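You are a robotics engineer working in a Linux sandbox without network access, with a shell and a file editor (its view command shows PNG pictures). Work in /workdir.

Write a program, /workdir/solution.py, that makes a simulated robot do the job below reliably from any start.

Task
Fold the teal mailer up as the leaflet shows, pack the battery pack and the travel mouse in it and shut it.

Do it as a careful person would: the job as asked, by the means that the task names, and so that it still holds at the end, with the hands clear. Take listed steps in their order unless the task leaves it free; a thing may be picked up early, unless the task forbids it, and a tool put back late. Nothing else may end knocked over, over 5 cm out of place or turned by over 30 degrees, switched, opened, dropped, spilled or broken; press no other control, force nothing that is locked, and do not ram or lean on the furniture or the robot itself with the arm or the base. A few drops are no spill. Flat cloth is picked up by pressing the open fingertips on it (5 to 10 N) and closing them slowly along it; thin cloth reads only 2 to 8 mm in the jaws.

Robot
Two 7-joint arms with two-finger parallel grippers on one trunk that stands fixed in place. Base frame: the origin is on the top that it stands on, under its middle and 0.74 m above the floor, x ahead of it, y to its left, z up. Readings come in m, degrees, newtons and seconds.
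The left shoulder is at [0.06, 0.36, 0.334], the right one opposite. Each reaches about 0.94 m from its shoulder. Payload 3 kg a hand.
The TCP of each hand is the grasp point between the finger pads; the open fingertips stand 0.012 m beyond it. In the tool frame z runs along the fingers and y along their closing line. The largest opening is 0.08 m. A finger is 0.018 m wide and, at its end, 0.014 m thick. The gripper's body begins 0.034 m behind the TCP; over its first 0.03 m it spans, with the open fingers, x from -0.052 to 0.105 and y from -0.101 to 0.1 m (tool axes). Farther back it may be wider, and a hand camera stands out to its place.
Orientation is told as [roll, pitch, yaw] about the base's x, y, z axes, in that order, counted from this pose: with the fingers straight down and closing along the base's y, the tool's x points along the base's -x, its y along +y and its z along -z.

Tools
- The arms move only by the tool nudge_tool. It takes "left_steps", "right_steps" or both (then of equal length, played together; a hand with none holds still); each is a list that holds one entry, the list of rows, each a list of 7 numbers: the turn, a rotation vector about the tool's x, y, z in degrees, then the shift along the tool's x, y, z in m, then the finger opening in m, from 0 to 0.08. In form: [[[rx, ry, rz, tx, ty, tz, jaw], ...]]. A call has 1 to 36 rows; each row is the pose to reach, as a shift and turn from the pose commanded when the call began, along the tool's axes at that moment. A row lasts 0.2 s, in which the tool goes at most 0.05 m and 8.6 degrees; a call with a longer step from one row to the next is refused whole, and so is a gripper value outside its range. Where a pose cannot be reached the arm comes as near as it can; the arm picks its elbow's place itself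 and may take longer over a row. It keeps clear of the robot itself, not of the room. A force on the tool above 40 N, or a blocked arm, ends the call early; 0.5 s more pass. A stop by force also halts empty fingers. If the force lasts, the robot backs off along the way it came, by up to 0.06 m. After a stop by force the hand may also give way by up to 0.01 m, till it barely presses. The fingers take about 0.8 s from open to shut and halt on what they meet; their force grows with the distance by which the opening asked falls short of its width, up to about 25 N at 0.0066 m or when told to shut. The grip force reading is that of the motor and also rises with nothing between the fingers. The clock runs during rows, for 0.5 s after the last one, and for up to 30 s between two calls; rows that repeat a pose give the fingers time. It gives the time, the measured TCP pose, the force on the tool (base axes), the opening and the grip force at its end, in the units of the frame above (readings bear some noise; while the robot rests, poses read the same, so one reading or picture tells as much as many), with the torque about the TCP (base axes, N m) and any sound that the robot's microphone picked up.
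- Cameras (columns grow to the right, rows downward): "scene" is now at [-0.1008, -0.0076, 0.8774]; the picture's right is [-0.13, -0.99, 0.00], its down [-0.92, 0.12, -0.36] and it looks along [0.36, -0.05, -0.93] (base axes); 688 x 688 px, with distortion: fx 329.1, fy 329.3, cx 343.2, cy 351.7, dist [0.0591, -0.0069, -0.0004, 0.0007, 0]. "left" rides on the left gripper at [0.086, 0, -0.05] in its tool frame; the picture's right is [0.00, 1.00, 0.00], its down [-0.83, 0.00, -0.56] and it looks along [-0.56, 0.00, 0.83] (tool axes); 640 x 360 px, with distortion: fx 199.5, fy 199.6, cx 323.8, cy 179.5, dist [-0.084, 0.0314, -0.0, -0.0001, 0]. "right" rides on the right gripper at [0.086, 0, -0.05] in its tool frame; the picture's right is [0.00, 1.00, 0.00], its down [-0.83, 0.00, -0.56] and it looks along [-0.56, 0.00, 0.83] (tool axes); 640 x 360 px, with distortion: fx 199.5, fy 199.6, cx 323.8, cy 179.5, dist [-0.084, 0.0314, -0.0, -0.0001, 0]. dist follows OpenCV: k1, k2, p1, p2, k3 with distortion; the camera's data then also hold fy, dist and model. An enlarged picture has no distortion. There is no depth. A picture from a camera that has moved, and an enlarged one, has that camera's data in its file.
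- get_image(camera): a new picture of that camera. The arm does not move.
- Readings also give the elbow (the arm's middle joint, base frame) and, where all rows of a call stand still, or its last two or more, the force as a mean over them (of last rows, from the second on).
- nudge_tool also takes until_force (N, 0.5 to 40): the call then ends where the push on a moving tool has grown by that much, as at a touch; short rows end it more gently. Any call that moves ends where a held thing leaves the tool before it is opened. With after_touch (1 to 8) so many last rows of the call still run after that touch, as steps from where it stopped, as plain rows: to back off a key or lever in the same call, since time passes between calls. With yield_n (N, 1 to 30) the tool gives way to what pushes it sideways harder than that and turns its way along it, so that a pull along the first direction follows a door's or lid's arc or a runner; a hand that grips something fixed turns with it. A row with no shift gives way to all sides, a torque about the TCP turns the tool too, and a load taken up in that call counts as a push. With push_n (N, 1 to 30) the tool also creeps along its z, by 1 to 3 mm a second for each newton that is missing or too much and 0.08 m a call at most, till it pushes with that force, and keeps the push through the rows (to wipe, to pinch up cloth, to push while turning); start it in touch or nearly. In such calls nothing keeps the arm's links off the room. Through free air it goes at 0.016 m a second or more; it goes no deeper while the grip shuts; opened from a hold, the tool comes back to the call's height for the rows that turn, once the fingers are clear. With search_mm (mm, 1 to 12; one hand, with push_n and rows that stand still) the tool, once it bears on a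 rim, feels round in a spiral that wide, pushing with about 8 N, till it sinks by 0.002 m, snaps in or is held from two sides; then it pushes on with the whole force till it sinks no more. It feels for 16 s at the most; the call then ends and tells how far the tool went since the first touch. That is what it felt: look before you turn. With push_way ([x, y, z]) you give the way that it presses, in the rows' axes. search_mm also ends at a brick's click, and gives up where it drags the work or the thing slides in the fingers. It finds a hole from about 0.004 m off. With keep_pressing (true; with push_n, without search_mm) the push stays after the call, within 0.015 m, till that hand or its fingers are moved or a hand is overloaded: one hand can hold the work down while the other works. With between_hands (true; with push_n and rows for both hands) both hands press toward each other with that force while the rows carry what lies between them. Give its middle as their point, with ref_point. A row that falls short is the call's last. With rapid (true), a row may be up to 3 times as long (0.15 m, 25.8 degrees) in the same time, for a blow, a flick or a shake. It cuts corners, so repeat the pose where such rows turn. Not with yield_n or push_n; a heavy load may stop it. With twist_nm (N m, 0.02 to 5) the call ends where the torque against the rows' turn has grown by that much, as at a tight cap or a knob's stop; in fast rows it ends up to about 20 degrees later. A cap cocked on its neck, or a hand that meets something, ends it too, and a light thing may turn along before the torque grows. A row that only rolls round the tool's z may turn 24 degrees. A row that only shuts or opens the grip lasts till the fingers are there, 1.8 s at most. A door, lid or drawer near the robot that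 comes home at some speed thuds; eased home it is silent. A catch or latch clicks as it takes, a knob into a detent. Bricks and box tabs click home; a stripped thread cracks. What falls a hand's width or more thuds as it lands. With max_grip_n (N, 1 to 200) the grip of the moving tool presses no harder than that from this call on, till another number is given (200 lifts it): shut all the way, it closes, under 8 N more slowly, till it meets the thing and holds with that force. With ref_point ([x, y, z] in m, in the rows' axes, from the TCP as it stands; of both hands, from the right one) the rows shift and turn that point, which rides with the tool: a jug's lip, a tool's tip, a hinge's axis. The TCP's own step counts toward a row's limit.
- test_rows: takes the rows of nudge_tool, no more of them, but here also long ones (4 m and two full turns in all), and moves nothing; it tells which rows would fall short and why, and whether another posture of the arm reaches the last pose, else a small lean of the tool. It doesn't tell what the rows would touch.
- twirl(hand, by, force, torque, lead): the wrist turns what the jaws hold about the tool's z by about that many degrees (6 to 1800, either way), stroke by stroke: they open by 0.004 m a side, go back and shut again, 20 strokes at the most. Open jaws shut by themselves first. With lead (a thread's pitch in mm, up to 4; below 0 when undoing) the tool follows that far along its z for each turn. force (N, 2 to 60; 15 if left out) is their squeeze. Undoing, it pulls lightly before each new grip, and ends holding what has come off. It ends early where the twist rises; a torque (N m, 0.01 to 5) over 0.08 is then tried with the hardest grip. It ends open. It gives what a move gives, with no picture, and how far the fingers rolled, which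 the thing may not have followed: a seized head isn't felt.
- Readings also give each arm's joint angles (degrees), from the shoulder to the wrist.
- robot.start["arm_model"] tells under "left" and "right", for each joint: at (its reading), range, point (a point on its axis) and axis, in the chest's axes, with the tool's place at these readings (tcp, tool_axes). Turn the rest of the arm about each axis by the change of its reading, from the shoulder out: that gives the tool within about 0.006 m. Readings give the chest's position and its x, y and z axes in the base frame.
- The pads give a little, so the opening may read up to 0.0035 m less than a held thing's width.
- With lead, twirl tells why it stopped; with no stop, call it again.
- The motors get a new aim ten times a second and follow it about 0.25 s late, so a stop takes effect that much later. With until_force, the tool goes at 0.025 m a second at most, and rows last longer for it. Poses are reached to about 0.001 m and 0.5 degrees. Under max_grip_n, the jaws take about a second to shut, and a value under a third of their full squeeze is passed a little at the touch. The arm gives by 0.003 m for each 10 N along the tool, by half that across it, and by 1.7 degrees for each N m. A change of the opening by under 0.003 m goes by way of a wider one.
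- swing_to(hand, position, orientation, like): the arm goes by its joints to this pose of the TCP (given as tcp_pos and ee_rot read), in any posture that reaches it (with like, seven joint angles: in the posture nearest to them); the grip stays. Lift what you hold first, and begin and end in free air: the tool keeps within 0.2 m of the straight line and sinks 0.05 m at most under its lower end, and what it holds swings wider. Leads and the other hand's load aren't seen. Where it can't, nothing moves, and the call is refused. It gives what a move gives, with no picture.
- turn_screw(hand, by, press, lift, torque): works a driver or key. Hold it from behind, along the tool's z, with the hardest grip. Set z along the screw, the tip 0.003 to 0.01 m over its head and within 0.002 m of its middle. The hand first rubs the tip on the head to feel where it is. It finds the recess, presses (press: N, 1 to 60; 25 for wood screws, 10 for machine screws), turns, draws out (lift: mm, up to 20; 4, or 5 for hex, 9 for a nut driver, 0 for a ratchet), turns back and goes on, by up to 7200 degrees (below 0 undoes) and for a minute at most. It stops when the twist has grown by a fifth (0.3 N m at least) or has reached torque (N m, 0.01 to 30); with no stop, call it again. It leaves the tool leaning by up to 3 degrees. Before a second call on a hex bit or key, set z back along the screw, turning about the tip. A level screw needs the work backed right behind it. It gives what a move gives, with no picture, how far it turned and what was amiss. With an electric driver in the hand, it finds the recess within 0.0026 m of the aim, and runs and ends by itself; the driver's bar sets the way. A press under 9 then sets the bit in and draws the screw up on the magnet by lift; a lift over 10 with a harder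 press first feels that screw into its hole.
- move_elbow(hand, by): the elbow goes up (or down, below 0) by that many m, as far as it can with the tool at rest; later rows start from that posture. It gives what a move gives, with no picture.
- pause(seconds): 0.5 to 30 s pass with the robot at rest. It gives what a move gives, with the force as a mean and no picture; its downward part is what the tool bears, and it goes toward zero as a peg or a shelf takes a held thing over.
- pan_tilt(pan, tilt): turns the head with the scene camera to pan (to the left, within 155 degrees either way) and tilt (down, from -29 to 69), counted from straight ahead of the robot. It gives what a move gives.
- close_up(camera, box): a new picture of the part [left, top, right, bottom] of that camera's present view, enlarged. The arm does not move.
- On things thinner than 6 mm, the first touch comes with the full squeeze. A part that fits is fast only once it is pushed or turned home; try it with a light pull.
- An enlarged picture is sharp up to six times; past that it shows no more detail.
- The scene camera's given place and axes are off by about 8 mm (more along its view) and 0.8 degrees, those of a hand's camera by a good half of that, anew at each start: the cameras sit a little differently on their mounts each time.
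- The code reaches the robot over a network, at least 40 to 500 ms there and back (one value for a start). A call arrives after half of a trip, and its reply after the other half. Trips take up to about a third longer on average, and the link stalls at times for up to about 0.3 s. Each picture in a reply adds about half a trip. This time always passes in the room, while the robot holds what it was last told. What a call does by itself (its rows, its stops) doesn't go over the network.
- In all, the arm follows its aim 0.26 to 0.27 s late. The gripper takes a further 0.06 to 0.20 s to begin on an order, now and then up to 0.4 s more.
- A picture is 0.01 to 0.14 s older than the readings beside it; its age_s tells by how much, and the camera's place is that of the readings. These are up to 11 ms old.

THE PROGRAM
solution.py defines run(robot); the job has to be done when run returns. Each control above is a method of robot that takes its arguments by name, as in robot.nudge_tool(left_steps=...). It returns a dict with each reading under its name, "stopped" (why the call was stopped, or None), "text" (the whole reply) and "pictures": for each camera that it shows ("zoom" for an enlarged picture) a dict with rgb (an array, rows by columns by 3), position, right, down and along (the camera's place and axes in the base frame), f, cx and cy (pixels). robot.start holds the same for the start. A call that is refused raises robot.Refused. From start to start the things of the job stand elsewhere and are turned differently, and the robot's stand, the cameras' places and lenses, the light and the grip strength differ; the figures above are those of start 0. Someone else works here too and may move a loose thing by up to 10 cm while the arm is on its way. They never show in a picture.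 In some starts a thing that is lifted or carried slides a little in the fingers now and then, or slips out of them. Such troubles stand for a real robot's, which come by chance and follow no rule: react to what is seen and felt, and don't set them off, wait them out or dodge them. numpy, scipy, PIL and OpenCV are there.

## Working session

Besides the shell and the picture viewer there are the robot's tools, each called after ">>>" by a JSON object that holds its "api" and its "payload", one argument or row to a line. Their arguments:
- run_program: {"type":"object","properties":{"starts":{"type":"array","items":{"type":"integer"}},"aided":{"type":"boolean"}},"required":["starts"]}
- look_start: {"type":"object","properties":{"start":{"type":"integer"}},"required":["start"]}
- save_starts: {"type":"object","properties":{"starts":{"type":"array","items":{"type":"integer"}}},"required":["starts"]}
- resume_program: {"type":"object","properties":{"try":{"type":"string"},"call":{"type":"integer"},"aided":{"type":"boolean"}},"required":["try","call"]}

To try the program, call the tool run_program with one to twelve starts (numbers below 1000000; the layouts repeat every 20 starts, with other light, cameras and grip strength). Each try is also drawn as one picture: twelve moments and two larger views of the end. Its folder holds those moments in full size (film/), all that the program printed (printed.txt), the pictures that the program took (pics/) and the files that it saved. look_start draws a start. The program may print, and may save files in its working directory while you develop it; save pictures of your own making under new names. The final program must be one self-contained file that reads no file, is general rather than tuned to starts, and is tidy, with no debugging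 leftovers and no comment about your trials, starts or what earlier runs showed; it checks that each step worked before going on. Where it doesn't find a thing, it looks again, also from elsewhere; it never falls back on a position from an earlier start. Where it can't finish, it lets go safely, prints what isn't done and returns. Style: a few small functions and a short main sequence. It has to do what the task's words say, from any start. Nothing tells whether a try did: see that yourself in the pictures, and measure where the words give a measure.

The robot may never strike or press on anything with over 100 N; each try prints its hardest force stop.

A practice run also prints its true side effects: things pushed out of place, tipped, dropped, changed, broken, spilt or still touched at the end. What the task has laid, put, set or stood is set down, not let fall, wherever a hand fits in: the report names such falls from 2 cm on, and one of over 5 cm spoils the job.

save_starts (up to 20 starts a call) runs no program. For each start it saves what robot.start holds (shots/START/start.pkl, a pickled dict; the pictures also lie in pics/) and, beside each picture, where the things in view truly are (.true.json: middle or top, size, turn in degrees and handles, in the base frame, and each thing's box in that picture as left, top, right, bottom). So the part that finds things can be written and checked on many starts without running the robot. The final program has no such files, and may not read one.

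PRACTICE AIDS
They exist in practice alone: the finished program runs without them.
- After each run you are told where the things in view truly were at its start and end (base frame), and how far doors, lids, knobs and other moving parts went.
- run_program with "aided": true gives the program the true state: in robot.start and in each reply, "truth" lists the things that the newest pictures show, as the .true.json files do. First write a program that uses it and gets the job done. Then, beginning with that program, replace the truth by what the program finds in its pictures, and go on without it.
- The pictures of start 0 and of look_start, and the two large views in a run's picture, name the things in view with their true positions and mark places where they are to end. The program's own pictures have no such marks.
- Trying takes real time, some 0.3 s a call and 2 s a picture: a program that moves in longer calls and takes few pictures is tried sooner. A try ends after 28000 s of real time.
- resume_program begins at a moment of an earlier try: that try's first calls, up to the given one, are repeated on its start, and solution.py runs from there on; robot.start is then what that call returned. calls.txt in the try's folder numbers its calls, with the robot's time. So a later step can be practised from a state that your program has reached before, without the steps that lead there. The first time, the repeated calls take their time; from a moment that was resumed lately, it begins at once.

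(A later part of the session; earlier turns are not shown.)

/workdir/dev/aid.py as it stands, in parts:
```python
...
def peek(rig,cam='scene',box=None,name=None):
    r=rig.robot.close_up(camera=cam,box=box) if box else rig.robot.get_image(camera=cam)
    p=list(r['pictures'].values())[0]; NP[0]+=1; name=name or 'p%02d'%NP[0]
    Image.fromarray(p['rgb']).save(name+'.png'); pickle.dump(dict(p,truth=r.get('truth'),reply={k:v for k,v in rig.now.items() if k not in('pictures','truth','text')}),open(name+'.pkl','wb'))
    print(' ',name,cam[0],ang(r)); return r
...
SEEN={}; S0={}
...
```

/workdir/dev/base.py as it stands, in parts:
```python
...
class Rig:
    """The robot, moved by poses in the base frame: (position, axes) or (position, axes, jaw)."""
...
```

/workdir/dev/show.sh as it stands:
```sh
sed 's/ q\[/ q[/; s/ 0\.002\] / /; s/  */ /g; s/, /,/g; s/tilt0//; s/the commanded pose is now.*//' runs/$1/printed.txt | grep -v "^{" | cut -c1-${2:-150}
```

```bash
cd /workdir && cat dev/r_full.py; cat > dev/r_full.py <<'E'
def run(robot):
    rig=Rig(robot); S0.update(robot.start); SEEN.update({t['name']:t for t in robot.start['truth']})
    try:
        for f in (survey,first,first_b,second,second_b,third,fourth,fifth): print('==',f.__name__,rig.now['time_s']); f(rig)
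    except (Trouble,robot.Refused) as e: print('ERR',repr(e)); peek(rig)
E
cp dev/r_full.py dev/r.py
cat > dev/lint.py <<'E'
import symtable,builtins,sys,runpy
src=open('/workdir/solution.py').read(); g=runpy.run_path('/workdir/solution.py'); assert 'run' in g,'NO RUN'
used=set()
def walk(t):
    for s in t.get_symbols():
        if s.is_referenced() and (s.is_global() or t.get_type()=='module'):
            used.add(s.get_name())
            if s.get_name() not in g and not hasattr(builtins,s.get_name()): print('UNDEFINED',s.get_name(),'in',t.get_name())
    for c in t.get_children(): walk(c)
walk(symtable.symtable(src,'s','exec'))
if len(sys.argv)>1: print('unused',[k for k in g if k not in used and not k.startswith('__')])
print('lint ok',src.count('\n'),'lines')
E
cat > dev/mk.sh <<'E'
cd /workdir; cat dev/base.py dev/steps.py dev/aid.py dev/parts.py dev/r.py > solution.py; python dev/lint.py
E
sh dev/mk.sh
```

```text
lint ok 954 lines
```

>>> {"api": "run_program", "payload": {
  "starts": [0,9,15,16,13],
  "aided": true
}}

```text
start 0: the program ran to its end; ended at 82 s after 40 calls; force stops 1, the hardest at 40 N; side effects: none; picture: runs/064_start0/film.png
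truly, at the start (base frame, m): teal mailer middle [0.306, -0.037, 0.002], turned 110.0 degrees; battery pack middle [0.272, 0.32, 0.008], turned -108.0 degrees; teal mailer inside top [0.302, -0.038, 0.003], turned 110.0 degrees; travel mouse middle [0.305, -0.38, 0.013], turned 96.0 degrees; teal mailer right front ear middle [0.346, 0.095, 0.002], turned to -0.0 degrees (shut 90.0, open 0.0); teal mailer front wall middle [0.384, -0.009, 0.002], turned to 0.0 degrees (shut 90.0, open 0.0); teal mailer left inner wall middle [0.369, -0.212, 0.002], turned to 0.0 degrees (shut 90.0, open 0.0); teal mailer right wall top middle [0.254, 0.107, 0.002], turned to 0.0 degrees (shut 90.0, open 0.0); teal mailer right inner wall middle [0.243, 0.138, 0.002], turned to 0.0 degrees (shut 90.0, open 0.0); teal mailer right outer wall middle [0.265, 0.076, 0.002], turned to -0.0 degrees (shut 90.0, open 0.0); teal mailer left wall top middle [0.358, -0.181, 0.002], turned to 0.0 degrees (shut 90.0, open 0.0); teal mailer left front ear middle [0.421, -0.114, 0.002], turned to -0.0 degrees (shut 90.0, open 0.0); teal mailer left outer wall middle [0.347, -0.15, 0.002], turned to -0.0 degrees (shut 90.0, open 0.0)
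truly, at the end (base frame, m): teal mailer middle [0.306, -0.037, 0.002], turned 110.0 degrees; battery pack middle [0.272, 0.32, 0.008], turned -108.0 degrees; teal mailer inside top [0.302, -0.039, 0.003], turned 110.0 degrees; travel mouse middle [0.305, -0.38, 0.013], turned 96.0 degrees; teal mailer left inner wall middle [0.369, -0.212, 0.002], turned to -0.0 degrees (shut 90.0, open 0.0); teal mailer left wall top middle [0.358, -0.182, 0.002], turned to -0.0 degrees (shut 90.0, open 0.0); teal mailer left outer wall middle [0.347, -0.151, 0.002], turned to 0.0 degrees (shut 90.0, open 0.0); teal mailer left back ear middle [0.266, -0.17, 0.002], turned to 0.0 degrees (shut 90.0, open 0.0); teal mailer left front ear middle [0.421, -0.114, 0.002], turned to 0.0 degrees (shut 90.0, open 0.0); teal mailer right front ear middle [0.345, 0.095, 0.002], turned to 0.0 degrees (shut 90.0, open 0.0); red trackball ball middle [0.153, -0.482, 0.024], turned 154.0 degrees; teal mailer right inner wall middle [0.243, 0.137, 0.002], turned to -0.0 degrees (shut 90.0, open 0.0); small white dish middle [0.153, -0.482, 0.01], turned 154.0 degrees; teal mailer left lid wing middle [0.184, -0.189, 0.002], turned to -0.0 degrees (shut 90.0, open 0.0); teal mailer right wall top middle [0.254, 0.107, 0.002], turned to -0.0 degrees (shut 90.0, open 0.0); teal mailer right outer wall middle [0.265, 0.076, 0.002], turned to 0.0 degrees (shut 90.0, open 0.0)
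truly, parts that move: teal mailer right front ear turns from 90 (shut) to 0 (open) degrees: -0 at the start, -0 to -0 on the way, 0 at the end; teal mailer front wall turns from 90 (shut) to 0 (open) degrees: 0 at the start, 0 to 0 on the way, -0 at the end; teal mailer left inner wall turns from 90 (shut) to 0 (open) degrees: 0 at the start, 0 to 0 on the way, -0 at the end; teal mailer right wall top turns from 90 (shut) to 0 (open) degrees: 0 at the start, 0 to 0 on the way, -0 at the end; teal mailer right inner wall turns from 90 (shut) to 0 (open) degrees: 0 at the start, 0 to 0 on the way, -0 at the end; teal mailer right outer wall turns from 90 (shut) to 0 (open) degrees: -0 at the start, -0 to -0 on the way, 0 at the end; teal mailer left wall top turns from 90 (shut) to 0 (open) degrees: 0 at the start, 0 to 0 on the way, -0 at the end; teal mailer left front ear turns from 90 (shut) to 0 (open) degrees: -0 at the start, -0 to -0 on the way, 0 at the end
== survey 0.0
  p01 start   @[0.306, -0.037, 0.002] 110.0 tilt0
  p02 calib   @[0.306, -0.037, 0.002] 110.0 tilt0
  p03 calib   @[0.306, -0.037, 0.002] 110.0 tilt0
  p04 calib   @[0.306, -0.037, 0.002] 110.0 tilt0
  p05 calib   @[0.306, -0.037, 0.002] 110.0 tilt0
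  p06 calib   @[0.306, -0.037, 0.002] 110.0 tilt0
== first 35.3
  p07 flat   @[0.306, -0.037, 0.002] 110.0 tilt0
STOP 56.8 stopped in row 5 (left hand): the force on the tool passed its limit at 40 N (the readings are from after the stop); the commanded pose is now the mea
STOP 58.0 stopped in row 2 (left hand): the arm was blocked (arm near the other arm); the commanded pose is now the measured one
push t=58 l p[0.4093, 0.0528, 0.0124] d[ 0.  -0.  -0.1] F[0.3, -0.2, -0.4] g0.0002 q[  38   27    3  141   -6   12 -114]
STOP 59.2 stopped in row 2 (left hand): the arm was blocked (arm near the other arm); the commanded pose is now the measured one
lifted t=59 l p[0.4088, 0.0527, 0.0123] d[-0.2 -0.   0.4] F[-1.0, 0.0, 1.4] g0.0002 q[  38   27    3  141   -6   12 -114]
folded t=67 l p[0.3379, 0.0285, 0.052] d[-1.  -1.3  0.7] F[-0.1, 0.4, 0.4] g0.0002 q[  -3   28   41  141   29   33 -147]
  p08 l   @[0.306, -0.037, 0.002] 110.0 tilt0
  p09 fw   @[0.306, -0.037, 0.002] 110.0 tilt0
ERR Trouble('fw')
  p10 s   @[0.306, -0.037, 0.002] 110.0 tilt0

start 9: the program ran to its end; ended at 102 s after 51 calls; force stops 0; side effects: none; picture: runs/064_start9/film.png
truly, at the start (base frame, m): teal mailer middle [0.257, -0.142, 0.002], turned 111.0 degrees; battery pack middle [0.416, 0.007, 0.008], turned -121.0 degrees; teal mailer inside top [0.253, -0.144, 0.003], turned 111.0 degrees; travel mouse middle [0.301, -0.479, 0.013], turned 95.0 degrees; teal mailer front wall middle [0.335, -0.113, 0.002], turned to 0.0 degrees (shut 90.0, open 0.0); teal mailer right front ear middle [0.295, -0.01, 0.002], turned to -0.0 degrees (shut 90.0, open 0.0); teal mailer left front ear middle [0.373, -0.218, 0.002], turned to -0.0 degrees (shut 90.0, open 0.0); teal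 mailer left inner wall middle [0.322, -0.316, 0.002], turned to 0.0 degrees (shut 90.0, open 0.0); teal mailer right outer wall middle [0.214, -0.03, 0.002], turned to -0.0 degrees (shut 90.0, open 0.0); teal mailer left wall top middle [0.311, -0.286, 0.002], turned to 0.0 degrees (shut 90.0, open 0.0); teal mailer right wall top middle [0.203, 0.001, 0.002], turned to 0.0 degrees (shut 90.0, open 0.0); teal mailer right inner wall middle [0.192, 0.031, 0.002], turned to 0.0 degrees (shut 90.0, open 0.0); teal mailer left outer wall middle [0.299, -0.255, 0.002], turned to -0.0 degrees (shut 90.0, open 0.0)
truly, at the end (base frame, m): teal mailer middle [0.257, -0.142, 0.002], turned 111.0 degrees; battery pack middle [0.391, 0.371, 0.008], turned -74.0 degrees; teal mailer inside top [0.253, -0.144, 0.003], turned 111.0 degrees; travel mouse middle [0.301, -0.479, 0.013], turned 95.0 degrees; teal mailer left inner wall middle [0.322, -0.316, 0.002], turned to -0.0 degrees (shut 90.0, open 0.0); teal mailer left wall top middle [0.311, -0.286, 0.002], turned to -0.0 degrees (shut 90.0, open 0.0); teal mailer left front ear middle [0.373, -0.218, 0.002], turned to -0.0 degrees (shut 90.0, open 0.0); teal mailer left outer wall middle [0.299, -0.255, 0.002], turned to 0.0 degrees (shut 90.0, open 0.0); teal mailer left back ear middle [0.219, -0.275, 0.002], turned to 0.0 degrees (shut 90.0, open 0.0); teal mailer front wall middle [0.335, -0.113, 0.002], turned to 0.9 degrees (shut 90.0, open 0.0); teal mailer left lid wing middle [0.137, -0.295, 0.002], turned to 0.0 degrees (shut 90.0, open 0.0); teal mailer back wall middle [0.178, -0.172, 0.002], turned to 0.0 degrees (shut 90.0, open 0.0); teal mailer lid middle [0.102, -0.2, 0.002], turned to -0.0 degrees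 (shut 90.0, open 0.0); teal mailer right front ear middle [0.295, -0.009, 0.002], turned to 0.0 degrees (shut 90.0, open 0.0)
truly, parts that move: teal mailer front wall turns from 90 (shut) to 0 (open) degrees: 0 at the start, 0 to 0.9 on the way, 0.9 at the end; teal mailer right front ear turns from 90 (shut) to 0 (open) degrees: -0 at the start, -0 to -0 on the way, 0 at the end; teal mailer left front ear turns from 90 (shut) to 0 (open) degrees: -0 at the start, -0 to -0 on the way, -0 at the end; teal mailer left inner wall turns from 90 (shut) to 0 (open) degrees: 0 at the start, 0 to 0 on the way, -0 at the end; teal mailer right outer wall turns from 90 (shut) to 0 (open) degrees: -0 at the start, -0 to -0 on the way, 0 at the end; teal mailer left wall top turns from 90 (shut) to 0 (open) degrees: 0 at the start, 0 to 0 on the way, -0 at the end; teal mailer right wall top turns from 90 (shut) to 0 (open) degrees: 0 at the start, 0 to 0 on the way, -0 at the end; teal mailer right inner wall turns from 90 (shut) to 0 (open) degrees: 0 at the start, 0 to 0 on the way, -0 at the end
== survey 0.0
  p01 start   @[0.257, -0.142, 0.002] 111.0 tilt0
  p02 calib   @[0.257, -0.142, 0.002] 111.0 tilt0
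  p03 calib   @[0.257, -0.142, 0.002] 111.0 tilt0
  p04 calib   @[0.257, -0.142, 0.002] 111.0 tilt0
  p05 calib   @[0.257, -0.142, 0.002] 111.0 tilt0
  p06 calib   @[0.257, -0.142, 0.002] 111.0 tilt0
  p07 low   @[0.257, -0.142, 0.002] 111.0 tilt0
item t=40 l p[0.4166, 0.0064, 0.0187] d[ 0.6 -0.6 -0.1] F[0.0, -0.1, -0.1] g0.0533 q[ 43  29   1 134  -3  16  16]
shifted t=47 l p[0.3917, 0.3712, 0.0189] d[-1.1 -0.4 -0.4] F[0.5, 0.4, -0.9] g0.0533 q[  1  17   1 164  15  -2   3]
  p08 parked   @[0.257, -0.142, 0.002] 111.0 tilt0
== first 56.1
  p09 flat   @[0.257, -0.142, 0.002] 111.0 tilt0
push t=79 l p[0.353, -0.0523, 0.0134] d[ 1.7  0.9 -0. ] F[11.2, 5.7, 0.0] g0.0002 q[ 32  32  18 132 -31  20 -82]
STOP 81.4 stopped in row 11 (left hand): the arm was blocked (hand on something outside); the commanded pose is now the measured one
lifted t=81 l p[0.3532, -0.0532, 0.0185] d[-0.1 -0.  -0.1] F[-0.4, -0.2, -0.2] g0.0002 q[ 25  34  26 129 -35  29 -79]
folded t=88 l p[0.2929, -0.0739, 0.0523] d[ 0.  -0.2 -0.1] F[-0.5, 0.7, 0.0] g0.0002 q[ -11   50   56  136  -15   24 -104]
  p10 l   @[0.257, -0.142, 0.002] 111.0 tilt0
TXT 92.5 None right hand out of reach, approached as far as the arm can: row 6 (row 6: the arm would meet the other arm; short by 0.016 m and 0.0 degrees)
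  p11 fw   @[0.257, -0.142, 0.002] 111.0 tilt0
ERR Trouble('fw')
  p12 s   @[0.257, -0.142, 0.002] 111.0 tilt0

start 15: the program ran to its end; ended at 102 s after 51 calls; force stops 0; side effects: none; picture: runs/064_start15/film.png
truly, at the start (base frame, m): teal mailer middle [0.3, 0.21, 0.002], turned 75.0 degrees; battery pack middle [0.312, 0.546, 0.008], turned 105.0 degrees; teal mailer inside top [0.296, 0.211, 0.003], turned 75.0 degrees; travel mouse middle [0.164, -0.145, 0.013], turned -160.0 degrees; teal mailer right inner wall middle [0.347, 0.39, 0.002], turned to 0.0 degrees (shut 90.0, open 0.0); teal mailer right wall top middle [0.339, 0.358, 0.002], turned to 0.0 degrees (shut 90.0, open 0.0); teal mailer right outer wall middle [0.331, 0.327, 0.002], turned to -0.0 degrees (shut 90.0, open 0.0); teal mailer right front ear middle [0.408, 0.297, 0.002], turned to -0.0 degrees (shut 90.0, open 0.0); teal mailer left front ear middle [0.351, 0.082, 0.002], turned to -0.0 degrees (shut 90.0, open 0.0); teal mailer front wall middle [0.38, 0.189, 0.002], turned to 0.0 degrees (shut 90.0, open 0.0); teal mailer right back ear middle [0.249, 0.339, 0.002], turned to 0.0 degrees (shut 90.0, open 0.0)
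truly, at the end (base frame, m): teal mailer middle [0.3, 0.21, 0.002], turned 75.0 degrees; battery pack middle [0.312, 0.546, 0.008], turned 105.0 degrees; teal mailer inside top [0.296, 0.211, 0.003], turned 75.0 degrees; travel mouse middle [0.393, -0.37, 0.013], turned 135.0 degrees; teal mailer right front ear middle [0.408, 0.296, 0.002], turned to -0.0 degrees (shut 90.0, open 0.0); teal mailer right inner wall middle [0.347, 0.389, 0.002], turned to -0.0 degrees (shut 90.0, open 0.0); teal mailer right wall top middle [0.339, 0.358, 0.002], turned to -0.0 degrees (shut 90.0, open 0.0); teal mailer right outer wall middle [0.331, 0.326, 0.002], turned to 0.0 degrees (shut 90.0, open 0.0); teal mailer right back ear middle [0.249, 0.338, 0.002], turned to 0.0 degrees (shut 90.0, open 0.0); teal mailer front wall middle [0.38, 0.189, 0.002], turned to 0.7 degrees (shut 90.0, open 0.0); teal mailer back wall middle [0.219, 0.231, 0.002], turned to 0.0 degrees (shut 90.0, open 0.0); teal mailer right lid wing middle [0.165, 0.35, 0.002], turned to -0.0 degrees (shut 90.0, open 0.0); teal mailer left front ear middle [0.351, 0.081, 0.002], turned to 0.0 degrees (shut 90.0, open 0.0); teal mailer lid middle [0.14, 0.252, 0.002], turned to -0.0 degrees (shut 90.0, open 0.0); teal mailer left outer wall middle [0.269, 0.093, 0.002], turned to 0.0 degrees (shut 90.0, open 0.0); teal mailer left back ear middle [0.192, 0.123, 0.002], turned to 0.0 degrees (shut 90.0, open 0.0)
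truly, parts that move: teal mailer right inner wall turns from 90 (shut) to 0 (open) degrees: 0 at the start, 0 to 0 on the way, -0 at the end; teal mailer right wall top turns from 90 (shut) to 0 (open) degrees: 0 at the start, 0 to 0 on the way, -0 at the end; teal mailer right outer wall turns from 90 (shut) to 0 (open) degrees: -0 at the start, -0 to -0 on the way, 0 at the end; teal mailer right front ear turns from 90 (shut) to 0 (open) degrees: -0 at the start, -0 to -0 on the way, -0 at the end; teal mailer left front ear turns from 90 (shut) to 0 (open) degrees: -0 at the start, -0 to -0 on the way, 0 at the end; teal mailer front wall turns from 90 (shut) to 0 (open) degrees: 0 at the start, 0 to 3.3 on the way, 0.7 at the end; teal mailer right back ear turns from 90 (shut) to 0 (open) degrees: 0 at the start, 0 to 0 on the way, 0 at the end; teal mailer back wall turns from 90 (shut) to 0 (open) degrees: -0 at the start, -0 to -0 on the way, 0 at the end
== survey 0.0
  p01 start   @[0.3, 0.21, 0.002] 75.0 tilt0
  p02 calib   @[0.3, 0.21, 0.002] 75.0 tilt0
  p03 calib   @[0.3, 0.21, 0.002] 75.0 tilt0
  p04 calib   @[0.3, 0.21, 0.002] 75.0 tilt0
  p05 calib   @[0.3, 0.21, 0.002] 75.0 tilt0
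  p06 calib   @[0.3, 0.21, 0.002] 75.0 tilt0
  p07 low   @[0.3, 0.21, 0.002] 75.0 tilt0
item t=41 r p[0.1624, -0.1408, 0.0215] d[ 0.1 -0.5  0. ] F[-0.1, -0.6, -0.4] g0.05 q[ 65  12   1 166 -40  26  -4]
shifted t=48 r p[0.3971, -0.3685, 0.024] d[ 0.7 -0.3  2. ] F[-0.2, 0.3, -0.9] g0.05 q[ 29  19 -24 152 -15  30 -24]
  p08 parked   @[0.3, 0.21, 0.002] 75.0 tilt0
== first 54.9
  p09 flat   @[0.3, 0.21, 0.002] 75.0 tilt0
push t=78 r p[0.4043, 0.1299, 0.0134] d[ 1.9 -0.3  0.1] F[12.4, -1.8, 0.5] g0.0 q[  8  56  48 109 -62  45 -73]
TXT 81.2 None right hand out of reach, approached as far as the arm can: row 8 (row 8: the arm would meet the robot's body; short by 0.001 m and 1.0 degrees)
lifted t=81 r p[0.4043, 0.1296, 0.0165] d[ 1.7 -0.3  0. ] F[11.5, -2.0, 0.1] g0.0 q[  2  63  56 108 -68  54 -71]
folded t=88 r p[0.3466, 0.1448, 0.0528] d[-0.5  0.3 -0.6] F[0.3, 0.1, 0.0] g0.0 q[-13  79  68 112 -50  50 -87]
  p10 r   @[0.3, 0.21, 0.002] 75.0 tilt0
  p11 fw   @[0.3, 0.21, 0.002] 75.0 tilt0
ERR Trouble('fw')
  p12 s   @[0.3, 0.21, 0.002] 75.0 tilt0

start 16: the program ran to its end; ended at 108 s after 56 calls; force stops 0; side effects: none; picture: runs/064_start16/film.png
truly, at the start (base frame, m): teal mailer middle [0.213, -0.109, 0.002], turned 78.0 degrees; battery pack middle [0.313, 0.149, 0.008], turned -175.0 degrees; teal mailer inside top [0.209, -0.108, 0.003], turned 78.0 degrees; travel mouse middle [0.255, -0.48, 0.013], turned 96.0 degrees; blue test lead middle [0.04, -0.887, 0.003]; blue test plug middle [-0.058, -0.845, 0.006], turned 90.0 degrees; blue test plug middle [-0.058, -0.929, 0.006], turned 90.0 degrees; red trackball ball middle [0.094, -0.55, 0.024], turned -147.0 degrees; small white dish middle [0.094, -0.55, 0.01], turned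 -147.0 degrees; white test plug middle [-0.058, -0.977, 0.006], turned 90.0 degrees; white test lead middle [0.04, -1.019, 0.003]; white test plug middle [-0.058, -1.061, 0.006], turned 90.0 degrees; teal mailer right front ear middle [0.317, -0.017, 0.002], turned to -0.0 degrees (shut 90.0, open 0.0); teal mailer front wall middle [0.295, -0.126, 0.002], turned to 0.0 degrees (shut 90.0, open 0.0)
truly, at the end (base frame, m): teal mailer middle [0.212, -0.107, 0.002], turned 78.0 degrees; battery pack middle [0.393, 0.372, 0.008], turned -148.0 degrees; teal mailer inside top [0.208, -0.107, 0.003], turned 78.0 degrees; travel mouse middle [0.255, -0.48, 0.013], turned 96.0 degrees; teal mailer left front ear middle [0.269, -0.233, 0.002], turned to -0.0 degrees (shut 90.0, open 0.0); teal mailer left inner wall middle [0.174, -0.289, 0.002], turned to -0.0 degrees (shut 90.0, open 0.0); teal mailer left wall top middle [0.18, -0.257, 0.002], turned to -0.0 degrees (shut 90.0, open 0.0); teal mailer front wall middle [0.293, -0.125, 0.002], turned to 0.5 degrees (shut 90.0, open 0.0); teal mailer left outer wall middle [0.187, -0.225, 0.002], turned to 0.2 degrees (shut 90.0, open 0.0); teal mailer right inner wall middle [0.25, 0.074, 0.002], turned to -0.0 degrees (shut 90.0, open 0.0); teal mailer left back ear middle [0.109, -0.199, 0.002], turned to 0.0 degrees (shut 90.0, open 0.0); teal mailer right front ear middle [0.315, -0.016, 0.002], turned to 0.0 degrees (shut 90.0, open 0.0); teal mailer right wall top middle [0.244, 0.043, 0.002], turned to -0.0 degrees (shut 90.0, open 0.0); red trackball ball middle [0.094, -0.55, 0.024], turned -147.0 degrees; small white dish middle [0.094, -0.55, 0.01], turned -147.0 degrees
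truly, parts that move: teal mailer right front ear turns from 90 (shut) to 0 (open) degrees: -0 at the start, -0 to -0 on the way, 0 at the end; teal mailer front wall turns from 90 (shut) to 0 (open) degrees: 0 at the start, 0 to 1 on the way, 0.5 at the end; teal mailer right inner wall turns from 90 (shut) to 0 (open) degrees: 0 at the start, 0 to 0 on the way, -0 at the end; teal mailer right wall top turns from 90 (shut) to 0 (open) degrees: 0 at the start, 0 to 0 on the way, -0 at the end; teal mailer left front ear turns from 90 (shut) to 0 (open) degrees: -0 at the start, -0 to -0 on the way, -0 at the end; teal mailer left inner wall turns from 90 (shut) to 0 (open) degrees: 0 at the start, 0 to 0 on the way, -0 at the end; teal mailer left wall top turns from 90 (shut) to 0 (open) degrees: 0 at the start, 0 to 0 on the way, -0 at the end; teal mailer left outer wall turns from 90 (shut) to 0 (open) degrees: -0 at the start, -0 to 0.2 on the way, 0.2 at the end
== survey 0.0
  p01 start   @[0.213, -0.109, 0.002] 78.0 tilt0
  p02 calib   @[0.213, -0.109, 0.002] 78.0 tilt0
  p03 calib   @[0.213, -0.109, 0.002] 78.0 tilt0
  p04 calib   @[0.213, -0.109, 0.002] 78.0 tilt0
  p05 calib   @[0.213, -0.109, 0.002] 78.0 tilt0
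  p06 calib   @[0.213, -0.109, 0.002] 78.0 tilt0
  p07 low   @[0.213, -0.109, 0.002] 78.0 tilt0
  p08 again   @[0.213, -0.109, 0.002] 78.0 tilt0
  p09 low   @[0.213, -0.109, 0.002] 78.0 tilt0
item t=46 l p[0.3876, 0.199, 0.0185] d[-0.4  0.  -0.3] F[-0.1, 0.1, 0.3] g0.031 q[ 26  19   0 159   0   2  30]
shifted t=52 l p[0.3926, 0.3714, 0.0197] d[-0.2 -0.2  0.4] F[-0.3, 0.4, -0.5] g0.031 q[  0  17   0 164   8  -2  25]
  p10 parked   @[0.213, -0.109, 0.002] 78.0 tilt0
== first 60.3
  p11 flat   @[0.213, -0.109, 0.002] 78.0 tilt0
push t=84 l p[0.3413, -0.0838, 0.0139] d[ 1.7 -0.3 -0.3] F[11.2, -2.0, -0.9] g0.0 q[ 16  41  36 126 -52  30 -98]
STOP 86.8 stopped in row 11 (left hand): the arm was blocked (hand on something outside); the commanded pose is now the measured one
lifted t=87 l p[0.3403, -0.0849, 0.0173] d[ 0. -0.  0.] F[0.2, -0.1, 0.0] g0.0 q[  8  48  48 122 -62  44 -93]
folded t=94 l p[0.275, -0.0699, 0.0517] d[-1.3 -0.4  0.4] F[-0.3, 0.2, 0.0] g0.0 q[ -11   62   63  124  -33   53 -115]
  p12 l   @[0.212, -0.107, 0.002] 78.0 tilt0
  p13 fw   @[0.212, -0.107, 0.002] 78.0 tilt0
ERR Trouble('fw')
  p14 s   @[0.212, -0.107, 0.002] 78.0 tilt0

start 13: the program ran to its end; ended at 834 s after 403 calls; force stops 1, the hardest at 57 N; side effects: none; picture: runs/064_start13/film.png
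truly, at the start (base frame, m): teal mailer middle [0.331, -0.098, 0.002], turned 126.0 degrees; battery pack middle [0.352, 0.16, 0.008], turned 147.0 degrees; teal mailer inside top [0.328, -0.1, 0.003], turned 126.0 degrees; travel mouse middle [0.305, -0.48, 0.013], turned 96.0 degrees; teal mailer front wall middle [0.398, -0.049, 0.002], turned to 0.0 degrees (shut 90.0, open 0.0); teal mailer left front ear middle [0.463, -0.139, 0.002], turned to -0.0 degrees (shut 90.0, open 0.0); teal mailer right front ear middle [0.332, 0.04, 0.002], turned to -0.0 degrees (shut 90.0, open 0.0); teal mailer left inner wall middle [0.44, -0.248, 0.002], turned to 0.0 degrees (shut 90.0, open 0.0); teal mailer left outer wall middle [0.402, -0.195, 0.002], turned to -0.0 degrees (shut 90.0, open 0.0); teal mailer left wall top middle [0.421, -0.222, 0.002], turned to 0.0 degrees (shut 90.0, open 0.0); teal mailer right outer wall middle [0.26, 0.0, 0.002], turned to -0.0 degrees (shut 90.0, open 0.0); teal mailer right wall top middle [0.241, 0.026, 0.002], turned to 0.0 degrees (shut 90.0, open 0.0); teal mailer left back ear middle [0.33, -0.236, 0.002], turned to 0.0 degrees (shut 90.0, open 0.0); teal mailer right inner wall middle [0.222, 0.052, 0.002], turned to 0.0 degrees (shut 90.0, open 0.0); teal mailer left lid wing middle [0.256, -0.277, 0.002], turned to 0.0 degrees (shut 90.0, open 0.0); teal mailer back wall middle [0.264, -0.147, 0.002], turned to -0.0 degrees (shut 90.0, open 0.0)
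truly, at the end (base frame, m): teal mailer middle [0.377, -0.038, 0.002], turned -75.0 degrees; teal mailer right lid wing middle [0.395, -0.115, 0.074], turned to 92.0 degrees (shut 90.0, open 0.0); teal mailer right wall top middle [0.4, -0.123, 0.061], turned to 89.4 degrees (shut 90.0, open 0.0); teal mailer right outer wall middle [0.401, -0.126, 0.031], turned to 89.5 degrees (shut 90.0, open 0.0); teal mailer left lid wing middle [0.363, 0.062, 0.096], turned to -13.4 degrees (shut 90.0, open 0.0); teal mailer tuck flap middle [0.322, -0.053, 0.114], turned to 53.8 degrees (shut 90.0, open 0.0); teal mailer lid middle [0.387, -0.035, 0.091], turned to 53.1 degrees (shut 90.0, open 0.0); teal mailer left wall top middle [0.354, 0.046, 0.06], turned to 91.2 degrees (shut 90.0, open 0.0); teal mailer left outer wall middle [0.353, 0.05, 0.031], turned to 89.5 degrees (shut 90.0, open 0.0); teal mailer front wall middle [0.323, -0.053, 0.031], turned to 86.3 degrees (shut 90.0, open 0.0); teal mailer left inner wall middle [0.355, 0.043, 0.031], turned to 88.1 degrees (shut 90.0, open 0.0); teal mailer back wall middle [0.428, -0.024, 0.031], turned to 90.9 degrees (shut 90.0, open 0.0); teal mailer left front ear middle [0.323, 0.038, 0.031], turned to 89.4 degrees (shut 90.0, open 0.0); red trackball ball middle [0.105, -0.582, 0.024], turned -162.0 degrees
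truly, parts that move: teal mailer front wall turns from 90 (shut) to 0 (open) degrees: 0 at the start, 0 to 145.7 on the way, 86.3 at the end; teal mailer left front ear turns from 90 (shut) to 0 (open) degrees: -0 at the start, -21.3 to 161.5 on the way, 89.4 at the end; teal mailer right front ear turns from 90 (shut) to 0 (open) degrees: -0 at the start, -21.3 to 162.8 on the way, 89.4 at the end; teal mailer left inner wall turns from 90 (shut) to 0 (open) degrees: 0 at the start, 0 to 109 on the way, 88.1 at the end; teal mailer left outer wall turns from 90 (shut) to 0 (open) degrees: -0 at the start, -0 to 90.5 on the way, 89.5 at the end; teal mailer left wall top turns from 90 (shut) to 0 (open) degrees: 0 at the start, -0.2 to 97.4 on the way, 91.2 at the end; teal mailer right outer wall turns from 90 (shut) to 0 (open) degrees: -0 at the start, -0 to 90.5 on the way, 89.5 at the end; teal mailer right wall top turns from 90 (shut) to 0 (open) degrees: 0 at the start, -0.3 to 91.5 on the way, 89.4 at the end
.7 1.3 0.9] F[0.4, 4.9, 1.6] g0.0394 q[ 14  14   4 145  94  57  24]
  p88 l BW=87 FW=86 LBE=89 LLW=8 LWT=88 lid=8 RBE=90 RFE=90 RIW=90 RLW=113 ROW=90 RWT=90  @[0.369, -0.003, 0.002] -83.0 tilt0
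wing170 t=741 l p[0.4537, 0.0691, 0.1263] d[-0.2  0.3  0.5] F[-0.3, 0.4, 0.2] g0.0087 q[ 16  16   6 142  97  55  26]
  p89 l BW=87 FW=86 LBE=89 LLW=8 LWT=88 RBE=89 RFE=89 RIW=90 RLW=126 ROW=90 RWT=90  @[0.379, -0.035, 0.002] -80.0 tilt0
  p90 l BW=87 FW=86 LLW=7 LWT=88 lid=2 RBE=89 RFE=89 RIW=90 RLW=92 ROW=90 RWT=90 TF=43  @[0.378, -0.037, 0.002] -74.0 tilt0
== fifth 755.0
  p91 wing2 BW=87 FW=86 LBE=89 LFE=89 LIW=91 LLW=7 LOW=90 LWT=88 lid=2 RLW=92 RWT=90 TF=43  @[0.378, -0.037, 0.002] -74.0 tilt0
hold t=766 l p[0.3397, 0.0526, 0.0733] d[-0.5  0.8  3.1] F[-2.1, 0.3, 19.6] g0.0002 q[ 16  23  12 159 134  73  -4]
  p92 l BW=87 FW=86 LBE=90 LFE=90 LIW=91 LLW=7 LOW=90 LWT=88 lid=2 RLW=92 RWT=90 TF=43  @[0.378, -0.038, 0.002] -75.0 tilt0
48 t=776 r p[0.36, -0.0278, 0.123] d[ 0.5 -1.1  0.4] F[1.0, 0.0, 3.8] g0.0751 q[ 41  12   4 136  10  48 -69]
  p93 l BW=91 FW=86 LBE=90 LFE=90 LIW=91 LLW=-8 LOW=90 LWT=88 lid=43 RLW=92 RWT=90 TF=69  @[0.378, -0.038, 0.002] -75.0 tilt0
113 t=781 r p[0.3618, -0.0263, 0.1098] d[-0.7 -0.5  1.8] F[0.5, 0.0, 2.7] g0.0529 q[ 47   8   1 149  -6  20 -52]
  p94 l BW=91 FW=86 LBE=90 LFE=90 LIW=91 LLW=-9 LOW=90 LWT=88 lid=45 RLW=92 RWT=89 TF=113  @[0.378, -0.038, 0.002] -75.0 tilt0
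STOP 783.6 stopped in row 6 (right hand): the held thing left the tool; the commanded pose is now the measured one
67 t=784 r p[0.3592, -0.0269, 0.1055] d[0. 0. 0.] F[-1.2, -1.8, 2.3] g0.0544 q[ 48   9  -1 150 -11  16 -48]
  p95 l BW=91 FW=86 LBE=90 LFE=89 LIW=91 LLW=-10 LOW=90 LWT=88 lid=48 RLW=92 RWT=89 TF=115  @[0.378, -0.038, 0.002] -75.0 tilt0
78 t=788 r p[0.3424, -0.0311, 0.0873] d[1.4 0.9 4. ] F[1.4, 2.0, 6.9] g0.0722 q[ 46  11   3 152 -12  14 -46]
  p96 l BW=91 FW=86 LBE=90 LFE=90 LIW=89 LLW=-22 LOW=90 LWT=91 lid=70 RLW=92 RWT=89 TF=68  @[0.378, -0.038, 0.002] -75.0 tilt0
90 t=795 r p[0.3426, -0.0309, 0.0788] d[-0.6 -0.5  5.3] F[-4.8, -3.8, 17.7] g0.0701 q[ 40  13   9 148  -1  21 -57]
  p97 l BW=91 FW=86 LBE=90 LFE=89 LIW=88 LLW=-27 LOW=89 LWT=91 lid=86 RLW=92 RWT=89 TF=36  @[0.378, -0.037, 0.002] -75.0 tilt0
  p98 l BW=91 FW=86 LBE=90 LFE=89 LIW=88 LLW=-13 LOW=90 LWT=91 lid=62 RLW=92 RWT=89 TF=54  @[0.377, -0.038, 0.002] -75.0 tilt0
  p99 shut LBE=90 LLW=-13 LOW=90 LWT=91 lid=53 RBE=90 RFE=89 RIW=90 RLW=92 ROW=90 RWT=89 TF=54  @[0.377, -0.038, 0.002] -75.0 tilt0
```

```bash
cd /workdir; sh dev/show.sh 064_start13 135 | awk '/^ p[0-9]+ [lr] /{if(++n%3)next}1' | sed 's/ q\[.*//' | head -150
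```

```text
== survey 0.0
 p01 start @[0.331,-0.098,126.0 
 p02 calib @[0.331,-0.098,126.0 
 p03 calib @[0.331,-0.098,126.0 
 p04 calib @[0.331,-0.098,126.0 
 p05 calib @[0.331,-0.098,126.0 
 p06 calib @[0.331,-0.098,126.0 
 p07 low @[0.331,-0.098,126.0 
item t=43 l p[0.3515,0.1586,0.0181] d[-0.5 -1.4 -0.7] F[-0.4,-1.2,0.0] g0.0314
shifted t=48 l p[0.3939,0.3712,0.0189] d[ 1.1 -0.4 -0.4] F[0.0,0.0,-0.2] g0.0314
 p08 parked @[0.331,-0.098,126.0 
== first 56.5
 p09 flat @[0.331,-0.098,126.0 
push t=78 l p[0.3992,0.0149,0.0127] d[ 1.4 1. -0.4] F[9.2,6.8,-1.3] g0.0002
lifted t=85 l p[0.3916,0.005,0.0501] d[1.1 0.7 0.8] F[6.5,4.9,1.9] g0.0002
folded t=93 l p[0.3451,-0.024,0.053] d[1. 0.6 1.7] F[0.0,4.8,1.2] g0.0002
 p11 fw FW=55 @[0.33,-0.098,126.0 
grip t=113 l p[0.3697,-0.0411,0.0464] d[ 0.8 -2. 4.4] F[-2.3,-0.8,11.1] g0.0027
down t=125 l p[0.3484,-0.1179,0.0466] d[-0.1 -0.3 4.6] F[-1.9,0.4,9.2] g0.0027
 p12 R FW=55 @[0.387,-0.058,-54.0 
folded t=149 r p[0.3847,-0.1003,0.0422] d[-0.5 -1.8 6.7] F[-7.9,-4.7,13.3] g0.0
 p14 fw2 FW=87 LFE=-9 RFE=-9 @[0.389,-0.058,-54.0 
peg t=191 r p[0.3952,-0.1252,0.0277] d[-0.4 -0.1 -0.5] F[0.8,0.5,0.0] g0.0
 p15 r FW=76 LFE=-9 RFE=163 @[0.389,-0.058,-54.0 
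push t=203 r p[0.5373,-0.1317,0.0036] d[ 0.5 -0.6 0.2] F[3.3,-3.7,0.1] g0.0
lifted t=206 r p[0.5366,-0.13,0.021] d[ 0.5 -0.4 -0.1] F[3.3,-2.5,-0.8] g0.0
 p17 earsR FW=76 RBE=86 RFE=86 @[0.389,-0.058,-54.0 
== first_b 221.7
 p18 earsR FW=76 RBE=86 RFE=86 @[0.389,-0.058,-54.0 
grip t=230 r p[0.3581,-0.1121,0.0422] d[-0.2 -0.9 0.2] F[1.0,0.6,1.1] g0.0025
down t=235 r p[0.3206,0.0775,0.0425] d[0.8 0.9 0.5] F[-0.2,-0.4,0.0] g0.0025
 p19 L FW=87 LFE=-9 RBE=86 RFE=86 @[0.38,0.067,-125.0 
peg t=263 l p[0.3857,0.133,0.0282] d[ 1. -1.6 0. ] F[0.4,-0.1,-0.3] g0.0
push t=276 l p[0.5266,0.1442,0.0033] d[0.5 0.7 0.4] F[2.8,4.2,0.7] g0.0
lifted t=279 l p[0.5254,0.1424,0.0205] d[0.6 0.3 0.2] F[3.9,2.1,0.2] g0.0
 p21 l LBE=164 LFE=86 RBE=86 RFE=86 @[0.38,0.067,-125.0 
 p22 earsL FW=78 LBE=86 LFE=86 RBE=86 RFE=86 @[0.38,0.067,-125.0 
grip t=301 r p[0.3198,0.0787,0.0422] d[0. 0.2 0.2] F[0.3,0.3,0.7] g0.0026
up t=321 l p[0.4363,0.1564,0.1191] d[ 1.4 -0.1 1.3] F[0.6,1.0,-0.2] g0.0
 p25 l FW=90 LBE=86 LFE=89 LIW=6 LOW=84 LWT=7 RBE=86 RFE=86 @[0.379,0.067,-125.0 
== second 328.0
 p27 creased FW=87 LBE=86 LFE=86 LOW=40 RBE=86 RFE=86 @[0.379,0.068,-125.0 
push t=350 l p[0.5672,-0.0797,0.0192] d[ 0.7 -0.2 0.1] F[4.5,-1.1,-0.3] g0.0709
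lifted t=353 l p[0.5668,-0.0803,0.0509] d[ 0.6 -0.3 0.2] F[3.5,-1.3,-0.1] g0.0708
raised t=360 l p[0.3699,0.0538,0.2078] d[0. 0. 0.] F[1.2,-0.2,0.0] g0.0704
pressed t=366 l p[0.3969,0.0323,0.2102] d[0.4 0.3 1.7] F[1.0,-0.7,6.8] g0.0026
 p29 r BW=91 FW=87 LBE=86 lid=8 RBE=86 RFE=87 TF=-8 @[0.378,0.069,-124.0 
ear2 t=375 r p[0.3348,-0.058,0.0599] d[-1.7 0.2 3.4] F[-6.9,1.6,11.0] g0.08
ear3 t=379 r p[0.3357,-0.0567,0.0593] d[-1.9 0.1 5.9] F[-5.9,1.9,20.1] g0.08
eased t=387 r p[0.3405,-0.0611,0.0622] d[-0.9 0.3 3.6] F[-2.0,2.5,12.6] g0.08
 p32 r BW=84 FW=87 LBE=86 lid=-7 RBE=102 RFE=86 @[0.379,0.068,-124.0 
 p33 bw BW=84 FW=87 LBE=86 lid=-7 RBE=101 RFE=86 @[0.379,0.068,-124.0 
90 t=398 l p[0.4291,0.1604,0.1235] d[-1.4 -1.3 0.1] F[0.4,0.6,-0.4] g0.0001
over t=403 l p[0.4083,0.13,0.0743] d[-1.4 -1.1 -0.3] F[-0.1,0.0,1.3] g0.06
145 t=407 l p[0.4126,0.1363,0.0399] d[-0.6 0.1 0.3] F[0.4,-0.2,0.9] g0.0328
 p36 l FW=86 LBE=90 LFE=89 LIW=52 LOW=89 LWT=94 RBE=102 RFE=86 @[0.376,0.068,-123.0 
 p37 rolled FW=86 LBE=90 LFE=89 LIW=52 LOW=89 LWT=94 RBE=102 RFE=86 @[0.376,0.068,-123.0 
STOP 410.6 stopped in row 5 (left hand): the held thing left the tool; 
jaw t=412 l p[0.411,0.1403,0.0414] d[-0.1 -1. 0.4] F[-0.9,-2.9,-0.8] g0.0245
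jaw t=415 l p[0.415,0.1463,0.0434] d[ 0.4 -0.5 1.4] F[-1.1,-5.4,2.4] g0.0142
sq t=417 l p[0.4147,0.1454,0.044] d[ 0.1 -1.3 3. ] F[0.0,-5.1,6.1] g0.0142
 p40 l FW=86 LBE=89 LFE=89 LIW=94 LOW=89 LWT=76 RBE=101 RFE=86 @[0.376,0.068,-122.0 
jaw t=420 l p[0.4114,0.1419,0.0423] d[0.3 0.6 1.3] F[0.2,1.5,0.2] g0.0245
jaw t=424 l p[0.414,0.146,0.0426] d[-0.6 -0.9 0.4] F[-1.7,-4.8,4.1] g0.0146
sq t=426 l p[0.4147,0.1455,0.0438] d[ 0.1 -1.2 2.8] F[-1.7,-1.7,5.6] g0.0117
 p43 l FW=86 LBE=90 LFE=90 LIW=108 LOW=90 LWT=68 RBE=103 RFE=86 @[0.377,0.067,-122.0 
jaw t=429 l p[0.4102,0.1417,0.042] d[-0.9 0.4 1. ] F[0.7,0.1,-0.1] g0.0241
jaw t=433 l p[0.4138,0.1458,0.0429] d[-0.9 -1.1 0.5] F[-1.1,-2.9,0.5] g0.0141
sq t=436 l p[0.4154,0.1465,0.0425] d[ 0.8 -0.2 1.5] F[-0.8,0.6,5.0] g0.0091
 p46 l FW=86 LBE=90 LFE=90 LIW=107 LOW=90 LWT=73 RBE=101 RFE=86 @[0.378,0.066,-122.0 
== second_b 436.1
 p47 pinched FW=86 LBE=90 LFE=90 LIW=107 LOW=90 LWT=73 RBE=101 RFE=86 @[0.378,0.066,-122.0 
TXT 442.9 click,click heard: click,click
palm t=444 l p[0.4146,0.1475,0.0291] d[-0.2 -0.1 1. ] F[-1.6,-0.4,3.4] g0.0094
seat t=448 l p[0.415,0.1472,0.0278] d[-0.7 0.5 7.5] F[-4.2,3.3,24.9] g0.0095
seat t=452 l p[0.4152,0.1471,0.0277] d[-0.8 0.4 7.4] F[-5.2,2.2,24.5] g0.0124
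 p50 l FW=86 LBE=89 LFE=89 LIW=89 LOW=90 LWT=91 RBE=101 RFE=86 @[0.379,0.066,-122.0 
 p51 seated BW=84 FW=86 LBE=89 LFE=89 LIW=89 LOW=90 LWT=91 lid=-6 RBE=86 RFE=86 @[0.379,0.066,-122.0 
grip t=464 l p[0.417,0.1452,0.0418] d[ 0.1 -0.3 -0.2] F[-0.3,1.1,0.9] g0.0096
 p52 M BW=84 FW=86 LBE=90 LFE=90 LIW=90 LOW=90 LWT=90 lid=-6 RBE=86 RFE=86 @[0.401,0.002,-90.0 
up t=489 r p[0.3962,-0.103,0.1186] d[ 1.2 -0.2 0.8] F[0.4,-0.8,0.1] g0.0
 p55 r FW=86 LBE=90 LFE=90 LIW=90 LOW=90 LWT=90 RBE=88 RFE=89 RIW=7 ROW=85 RWT=7 @[0.401,0.001,-90.0 
 p57 creased2 BW=84 FW=86 LBE=90 LFE=90 LIW=90 LOW=90 LWT=90 lid=-6 @[0.401,0.001,-90.0 
top t=502 l p[0.3967,0.1345,0.0679] d[-1.2 1.2 6.9] F[-7.0,5.0,22.7] g0.0797
 p59 held BW=84 FW=86 LBE=91 LFE=91 LIW=90 LOW=90 LWT=89 lid=-6 @[0.401,0.001,-90.0 
90 t=513 r p[0.3914,-0.1054,0.1244] d[ 0.4 -0.2 1. ] F[-0.3,-0.7,-0.9] g0.0
 p60 r LBE=91 LFE=91 LIW=90 LOW=90 LWT=89 RBE=89 RFE=89 RIW=4 ROW=86 RWT=4 @[0.401,0.001,-91.0 
over t=518 r p[0.3912,-0.0689,0.075] d[ 0.2 -0.7 0.4] F[0.0,-2.3,2.2] g0.0601
STOP 522.0 stopped in row 11 (right hand): the held thing left the tool; 
145 t=523 r p[0.3912,-0.0754,0.041] d[ 0.2 -1. 1.4] F[-1.5,-2.7,3.8] g0.0331
 p63 rolled2 FW=86 LBE=90 LFE=91 LIW=90 LOW=90 LWT=89 RBE=89 RFE=89 RIW=51 ROW=88 RWT=92 @[0.401,0.0,-91.0 
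jaw t=527 r p[0.39,-0.0799,0.0413] d[0.4 0.4 0.3] F[1.6,-1.0,-1.2] g0.024
 p64 r FW=86 LBE=90 LFE=91 LIW=90 LOW=90 LWT=89 RBE=91 RFE=89 RIW=65 ROW=89 RWT=91 @[0.401,0.0,-91.0 
jaw t=530 r p[0.3898,-0.0868,0.0418] d[ 0.3 0.1 -0.2] F[-0.7,-3.3,0.4] g0.0137
sq t=533 r p[0.3901,-0.0872,0.043] d[ 0.6 -0.4 2. ] F[-0.9,-0.9,4.8] g0.0091
palm t=540 r p[0.3887,-0.0872,0.0356] d[ 0.2 -0.3 0.8] F[1.1,-2.3,2.6] g0.0089
 p67 r FW=86 LBE=90 LFE=90 LIW=90 LOW=90 LWT=89 RBE=90 RFE=90 RIW=110 ROW=90 RWT=70 @[0.401,0.0,-91.0 
TXT 544.0 click,click heard: click,click
seat t=544 r p[0.3894,-0.0873,0.0276] d[-0.6 -0.8 7.4] F[-4.0,-5.6,24.5] g0.0097
seat t=548 r p[0.3896,-0.086,0.0277] d[-0.7 -0.5 7.2] F[-4.3,-3.5,23.9] g0.0127
== third 566.1
 p70 box LBE=89 LFE=89 LIW=90 LOW=90 LWT=89 RBE=89 RFE=89 RIW=89 ROW=90 RWT=90 @[0.401,0.001,-91.0 
 p71 low LBE=89 LFE=89 LIW=90 LOW=90 LWT=89 RBE=89 RFE=89 RIW=89 ROW=90 RWT=90 @[0.401,0.001,-91.0 
item t=577 l p[0.3919,0.3717,0.0186] d[-1.1 0.7 -0.2] F[-1.1,0.7,-0.1] g0.0316
 p72 l BW=84 FW=86 LIW=90 LWT=89 lid=-6 RBE=89 RFE=89 RIW=89 ROW=90 RWT=90 @[0.401,0.001,-91.0 
in t=586 l p[0.4024,-0.0313,0.0302] d[-0. 0.7 -0.6] F[-0.3,-0.2,-0.7] g0.0316
 p73 box LBE=89 LFE=89 LIW=90 LOW=90 LWT=89 RBE=89 RFE=89 RIW=89 ROW=90 RWT=90 @[0.401,0.001,-91.0 
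 p74 low LBE=89 LFE=89 LIW=90 LOW=90 LWT=89 lid=-6 RFE=89 RIW=89 ROW=90 RWT=90 @[0.401,0.001,-91.0 
 p75 again LBE=89 LFE=89 LIW=90 LOW=90 LWT=89 lid=-6 RFE=89 ROW=90 RWT=90 @[0.401,0.001,-91.0 
 p76 low BW=84 LBE=89 LFE=89 LIW=90 LOW=90 LWT=89 lid=-6 RFE=89 ROW=90 @[0.401,0.001,-91.0 
item t=614 r p[0.2553,-0.4927,0.0216] d[0.3 0.7 0.1] F[-0.9,0.7,0.6] g0.0503
shifted t=620 r p[0.372,-0.2053,0.0216] d[ 0.1 0.1 -0.4] F[0.5,0.3,-0.4] g0.0503
 p77 shifted BW=84 FW=86 LWT=89 lid=-6 RBE=89 RFE=89 RIW=89 ROW=90 RWT=90 @[0.401,0.001,-91.0 
 p78 low BW=84 FW=86 LIW=90 lid=-6 RBE=89 RFE=89 RIW=89 ROW=90 RWT=90 @[0.401,0.001,-91.0 
item t=632 r p[0.3701,-0.21,0.0209] d[ 0.1 1. -0.4] F[0.0,0.4,-0.1] g0.0502
in t=641 r p[0.4041,0.0226,0.0333] d[ 0.7 -0.4 0. ] F[-0.9,-0.1,-1.0] g0.0484
== fourth 651.7
 p80 packed LBE=89 LFE=89 LIW=90 LOW=90 LWT=89 RBE=89 RFE=89 RIW=89 ROW=90 RWT=90 @[0.401,0.001,-91.0 
grip t=663 l p[0.3714,0.0891,0.0441] d[-0.1 0.1 -0.9] F[-0.3,0.5,0.9] g0.0093
tuck t=673 r p[0.4783,-0.0577,0.1953] d[-0.7 0.1 -0.5] F[0.0,-1.0,0.1] g0.003
twisted t=678 r p[0.4433,-0.0572,0.1677] d[ 0.4 -0. 0.2] F[-1.2,2.2,-0.1] g0.0029
 p82 r BW=84 FW=86 LBE=89 LFE=89 LIW=91 LOW=90 LWT=89 RWT=90 TF=91 @[0.402,0.001,-91.0 
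wing90 t=694 r p[0.4407,-0.0968,0.1262] d[-0.9 -0.5 0.4] F[1.6,-0.5,-0.4] g0.0393
wing170 t=700 r p[0.4524,-0.0691,0.1266] d[ 0.9 -0.5 0.8] F[1.1,-2.6,0.5] g0.0081
 p85 r FW=86 LBE=90 LFE=90 LIW=91 LOW=90 LWT=89 lid=4 RBE=89 RIW=90 RLW=167 RWT=90 TF=46 @[0.401,0.002,0.003] -91.0 tilt1
 p87 wing1 BW=87 FW=86 LWT=88 RBE=89 RFE=89 RIW=90 RLW=92 ROW=90 RWT=90 TF=46 @[0.401,0.001,-91.0 
STOP 721.7 stopped in row 8 (right hand): the force on the tool passed its limit at 57 N (the readings are from after the stop); 
grip t=723 r p[0.3677,-0.0837,0.0754] d[-0.6 -1.5 1. ] F[0.8,0.2,0.1] g0.0
wing90 t=735 l p[0.4457,0.0981,0.1267] d[0.7 1.3 0.9] F[0.4,4.9,1.6] g0.0394
wing170 t=741 l p[0.4537,0.0691,0.1263] d[-0.2 0.3 0.5] F[-0.3,0.4,0.2] g0.0087
 p89 l BW=87 FW=86 LBE=89 LLW=8 LWT=88 RBE=89 RFE=89 RIW=90 RLW=126 ROW=90 RWT=90 @[0.379,-0.035,-80.0 
== fifth 755.0
 p91 wing2 BW=87 FW=86 LBE=89 LFE=89 LIW=91 LLW=7 LOW=90 LWT=88 lid=2 RLW=92 RWT=90 TF=43 @[0.378,-0.037,-74.0 
hold t=766 l p[0.3397,0.0526,0.0733] d[-0.5 0.8 3.1] F[-2.1,0.3,19.6] g0.0002
48 t=776 r p[0.36,-0.0278,0.123] d[ 0.5 -1.1 0.4] F[1.0,0.0,3.8] g0.0751
 p93 l BW=91 FW=86 LBE=90 LFE=90 LIW=91 LLW=-8 LOW=90 LWT=88 lid=43 RLW=92 RWT=90 TF=69 @[0.378,-0.038,-75.0 
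113 t=781 r p[0.3618,-0.0263,0.1098] d[-0.7 -0.5 1.8] F[0.5,0.0,2.7] g0.0529
STOP 783.6 stopped in row 6 (right hand): the held thing left the tool; 
67 t=784 r p[0.3592,-0.0269,0.1055] d[0. 0. 0.] F[-1.2,-1.8,2.3] g0.0544
78 t=788 r p[0.3424,-0.0311,0.0873] d[1.4 0.9 4. ] F[1.4,2.0,6.9] g0.0722
 p96 l BW=91 FW=86 LBE=90 LFE=90 LIW=89 LLW=-22 LOW=90 LWT=91 lid=70 RLW=92 RWT=89 TF=68 @[0.378,-0.038,-75.0 
90 t=795 r p[0.3426,-0.0309,0.0788] d[-0.6 -0.5 5.3] F[-4.8,-3.8,17.7] g0.0701
 p99 shut LBE=90 LLW=-13 LOW=90 LWT=91 lid=53 RBE=90 RFE=89 RIW=90 RLW=92 ROW=90 RWT=89 TF=54 @[0.377,-0.038,-75.0 
```

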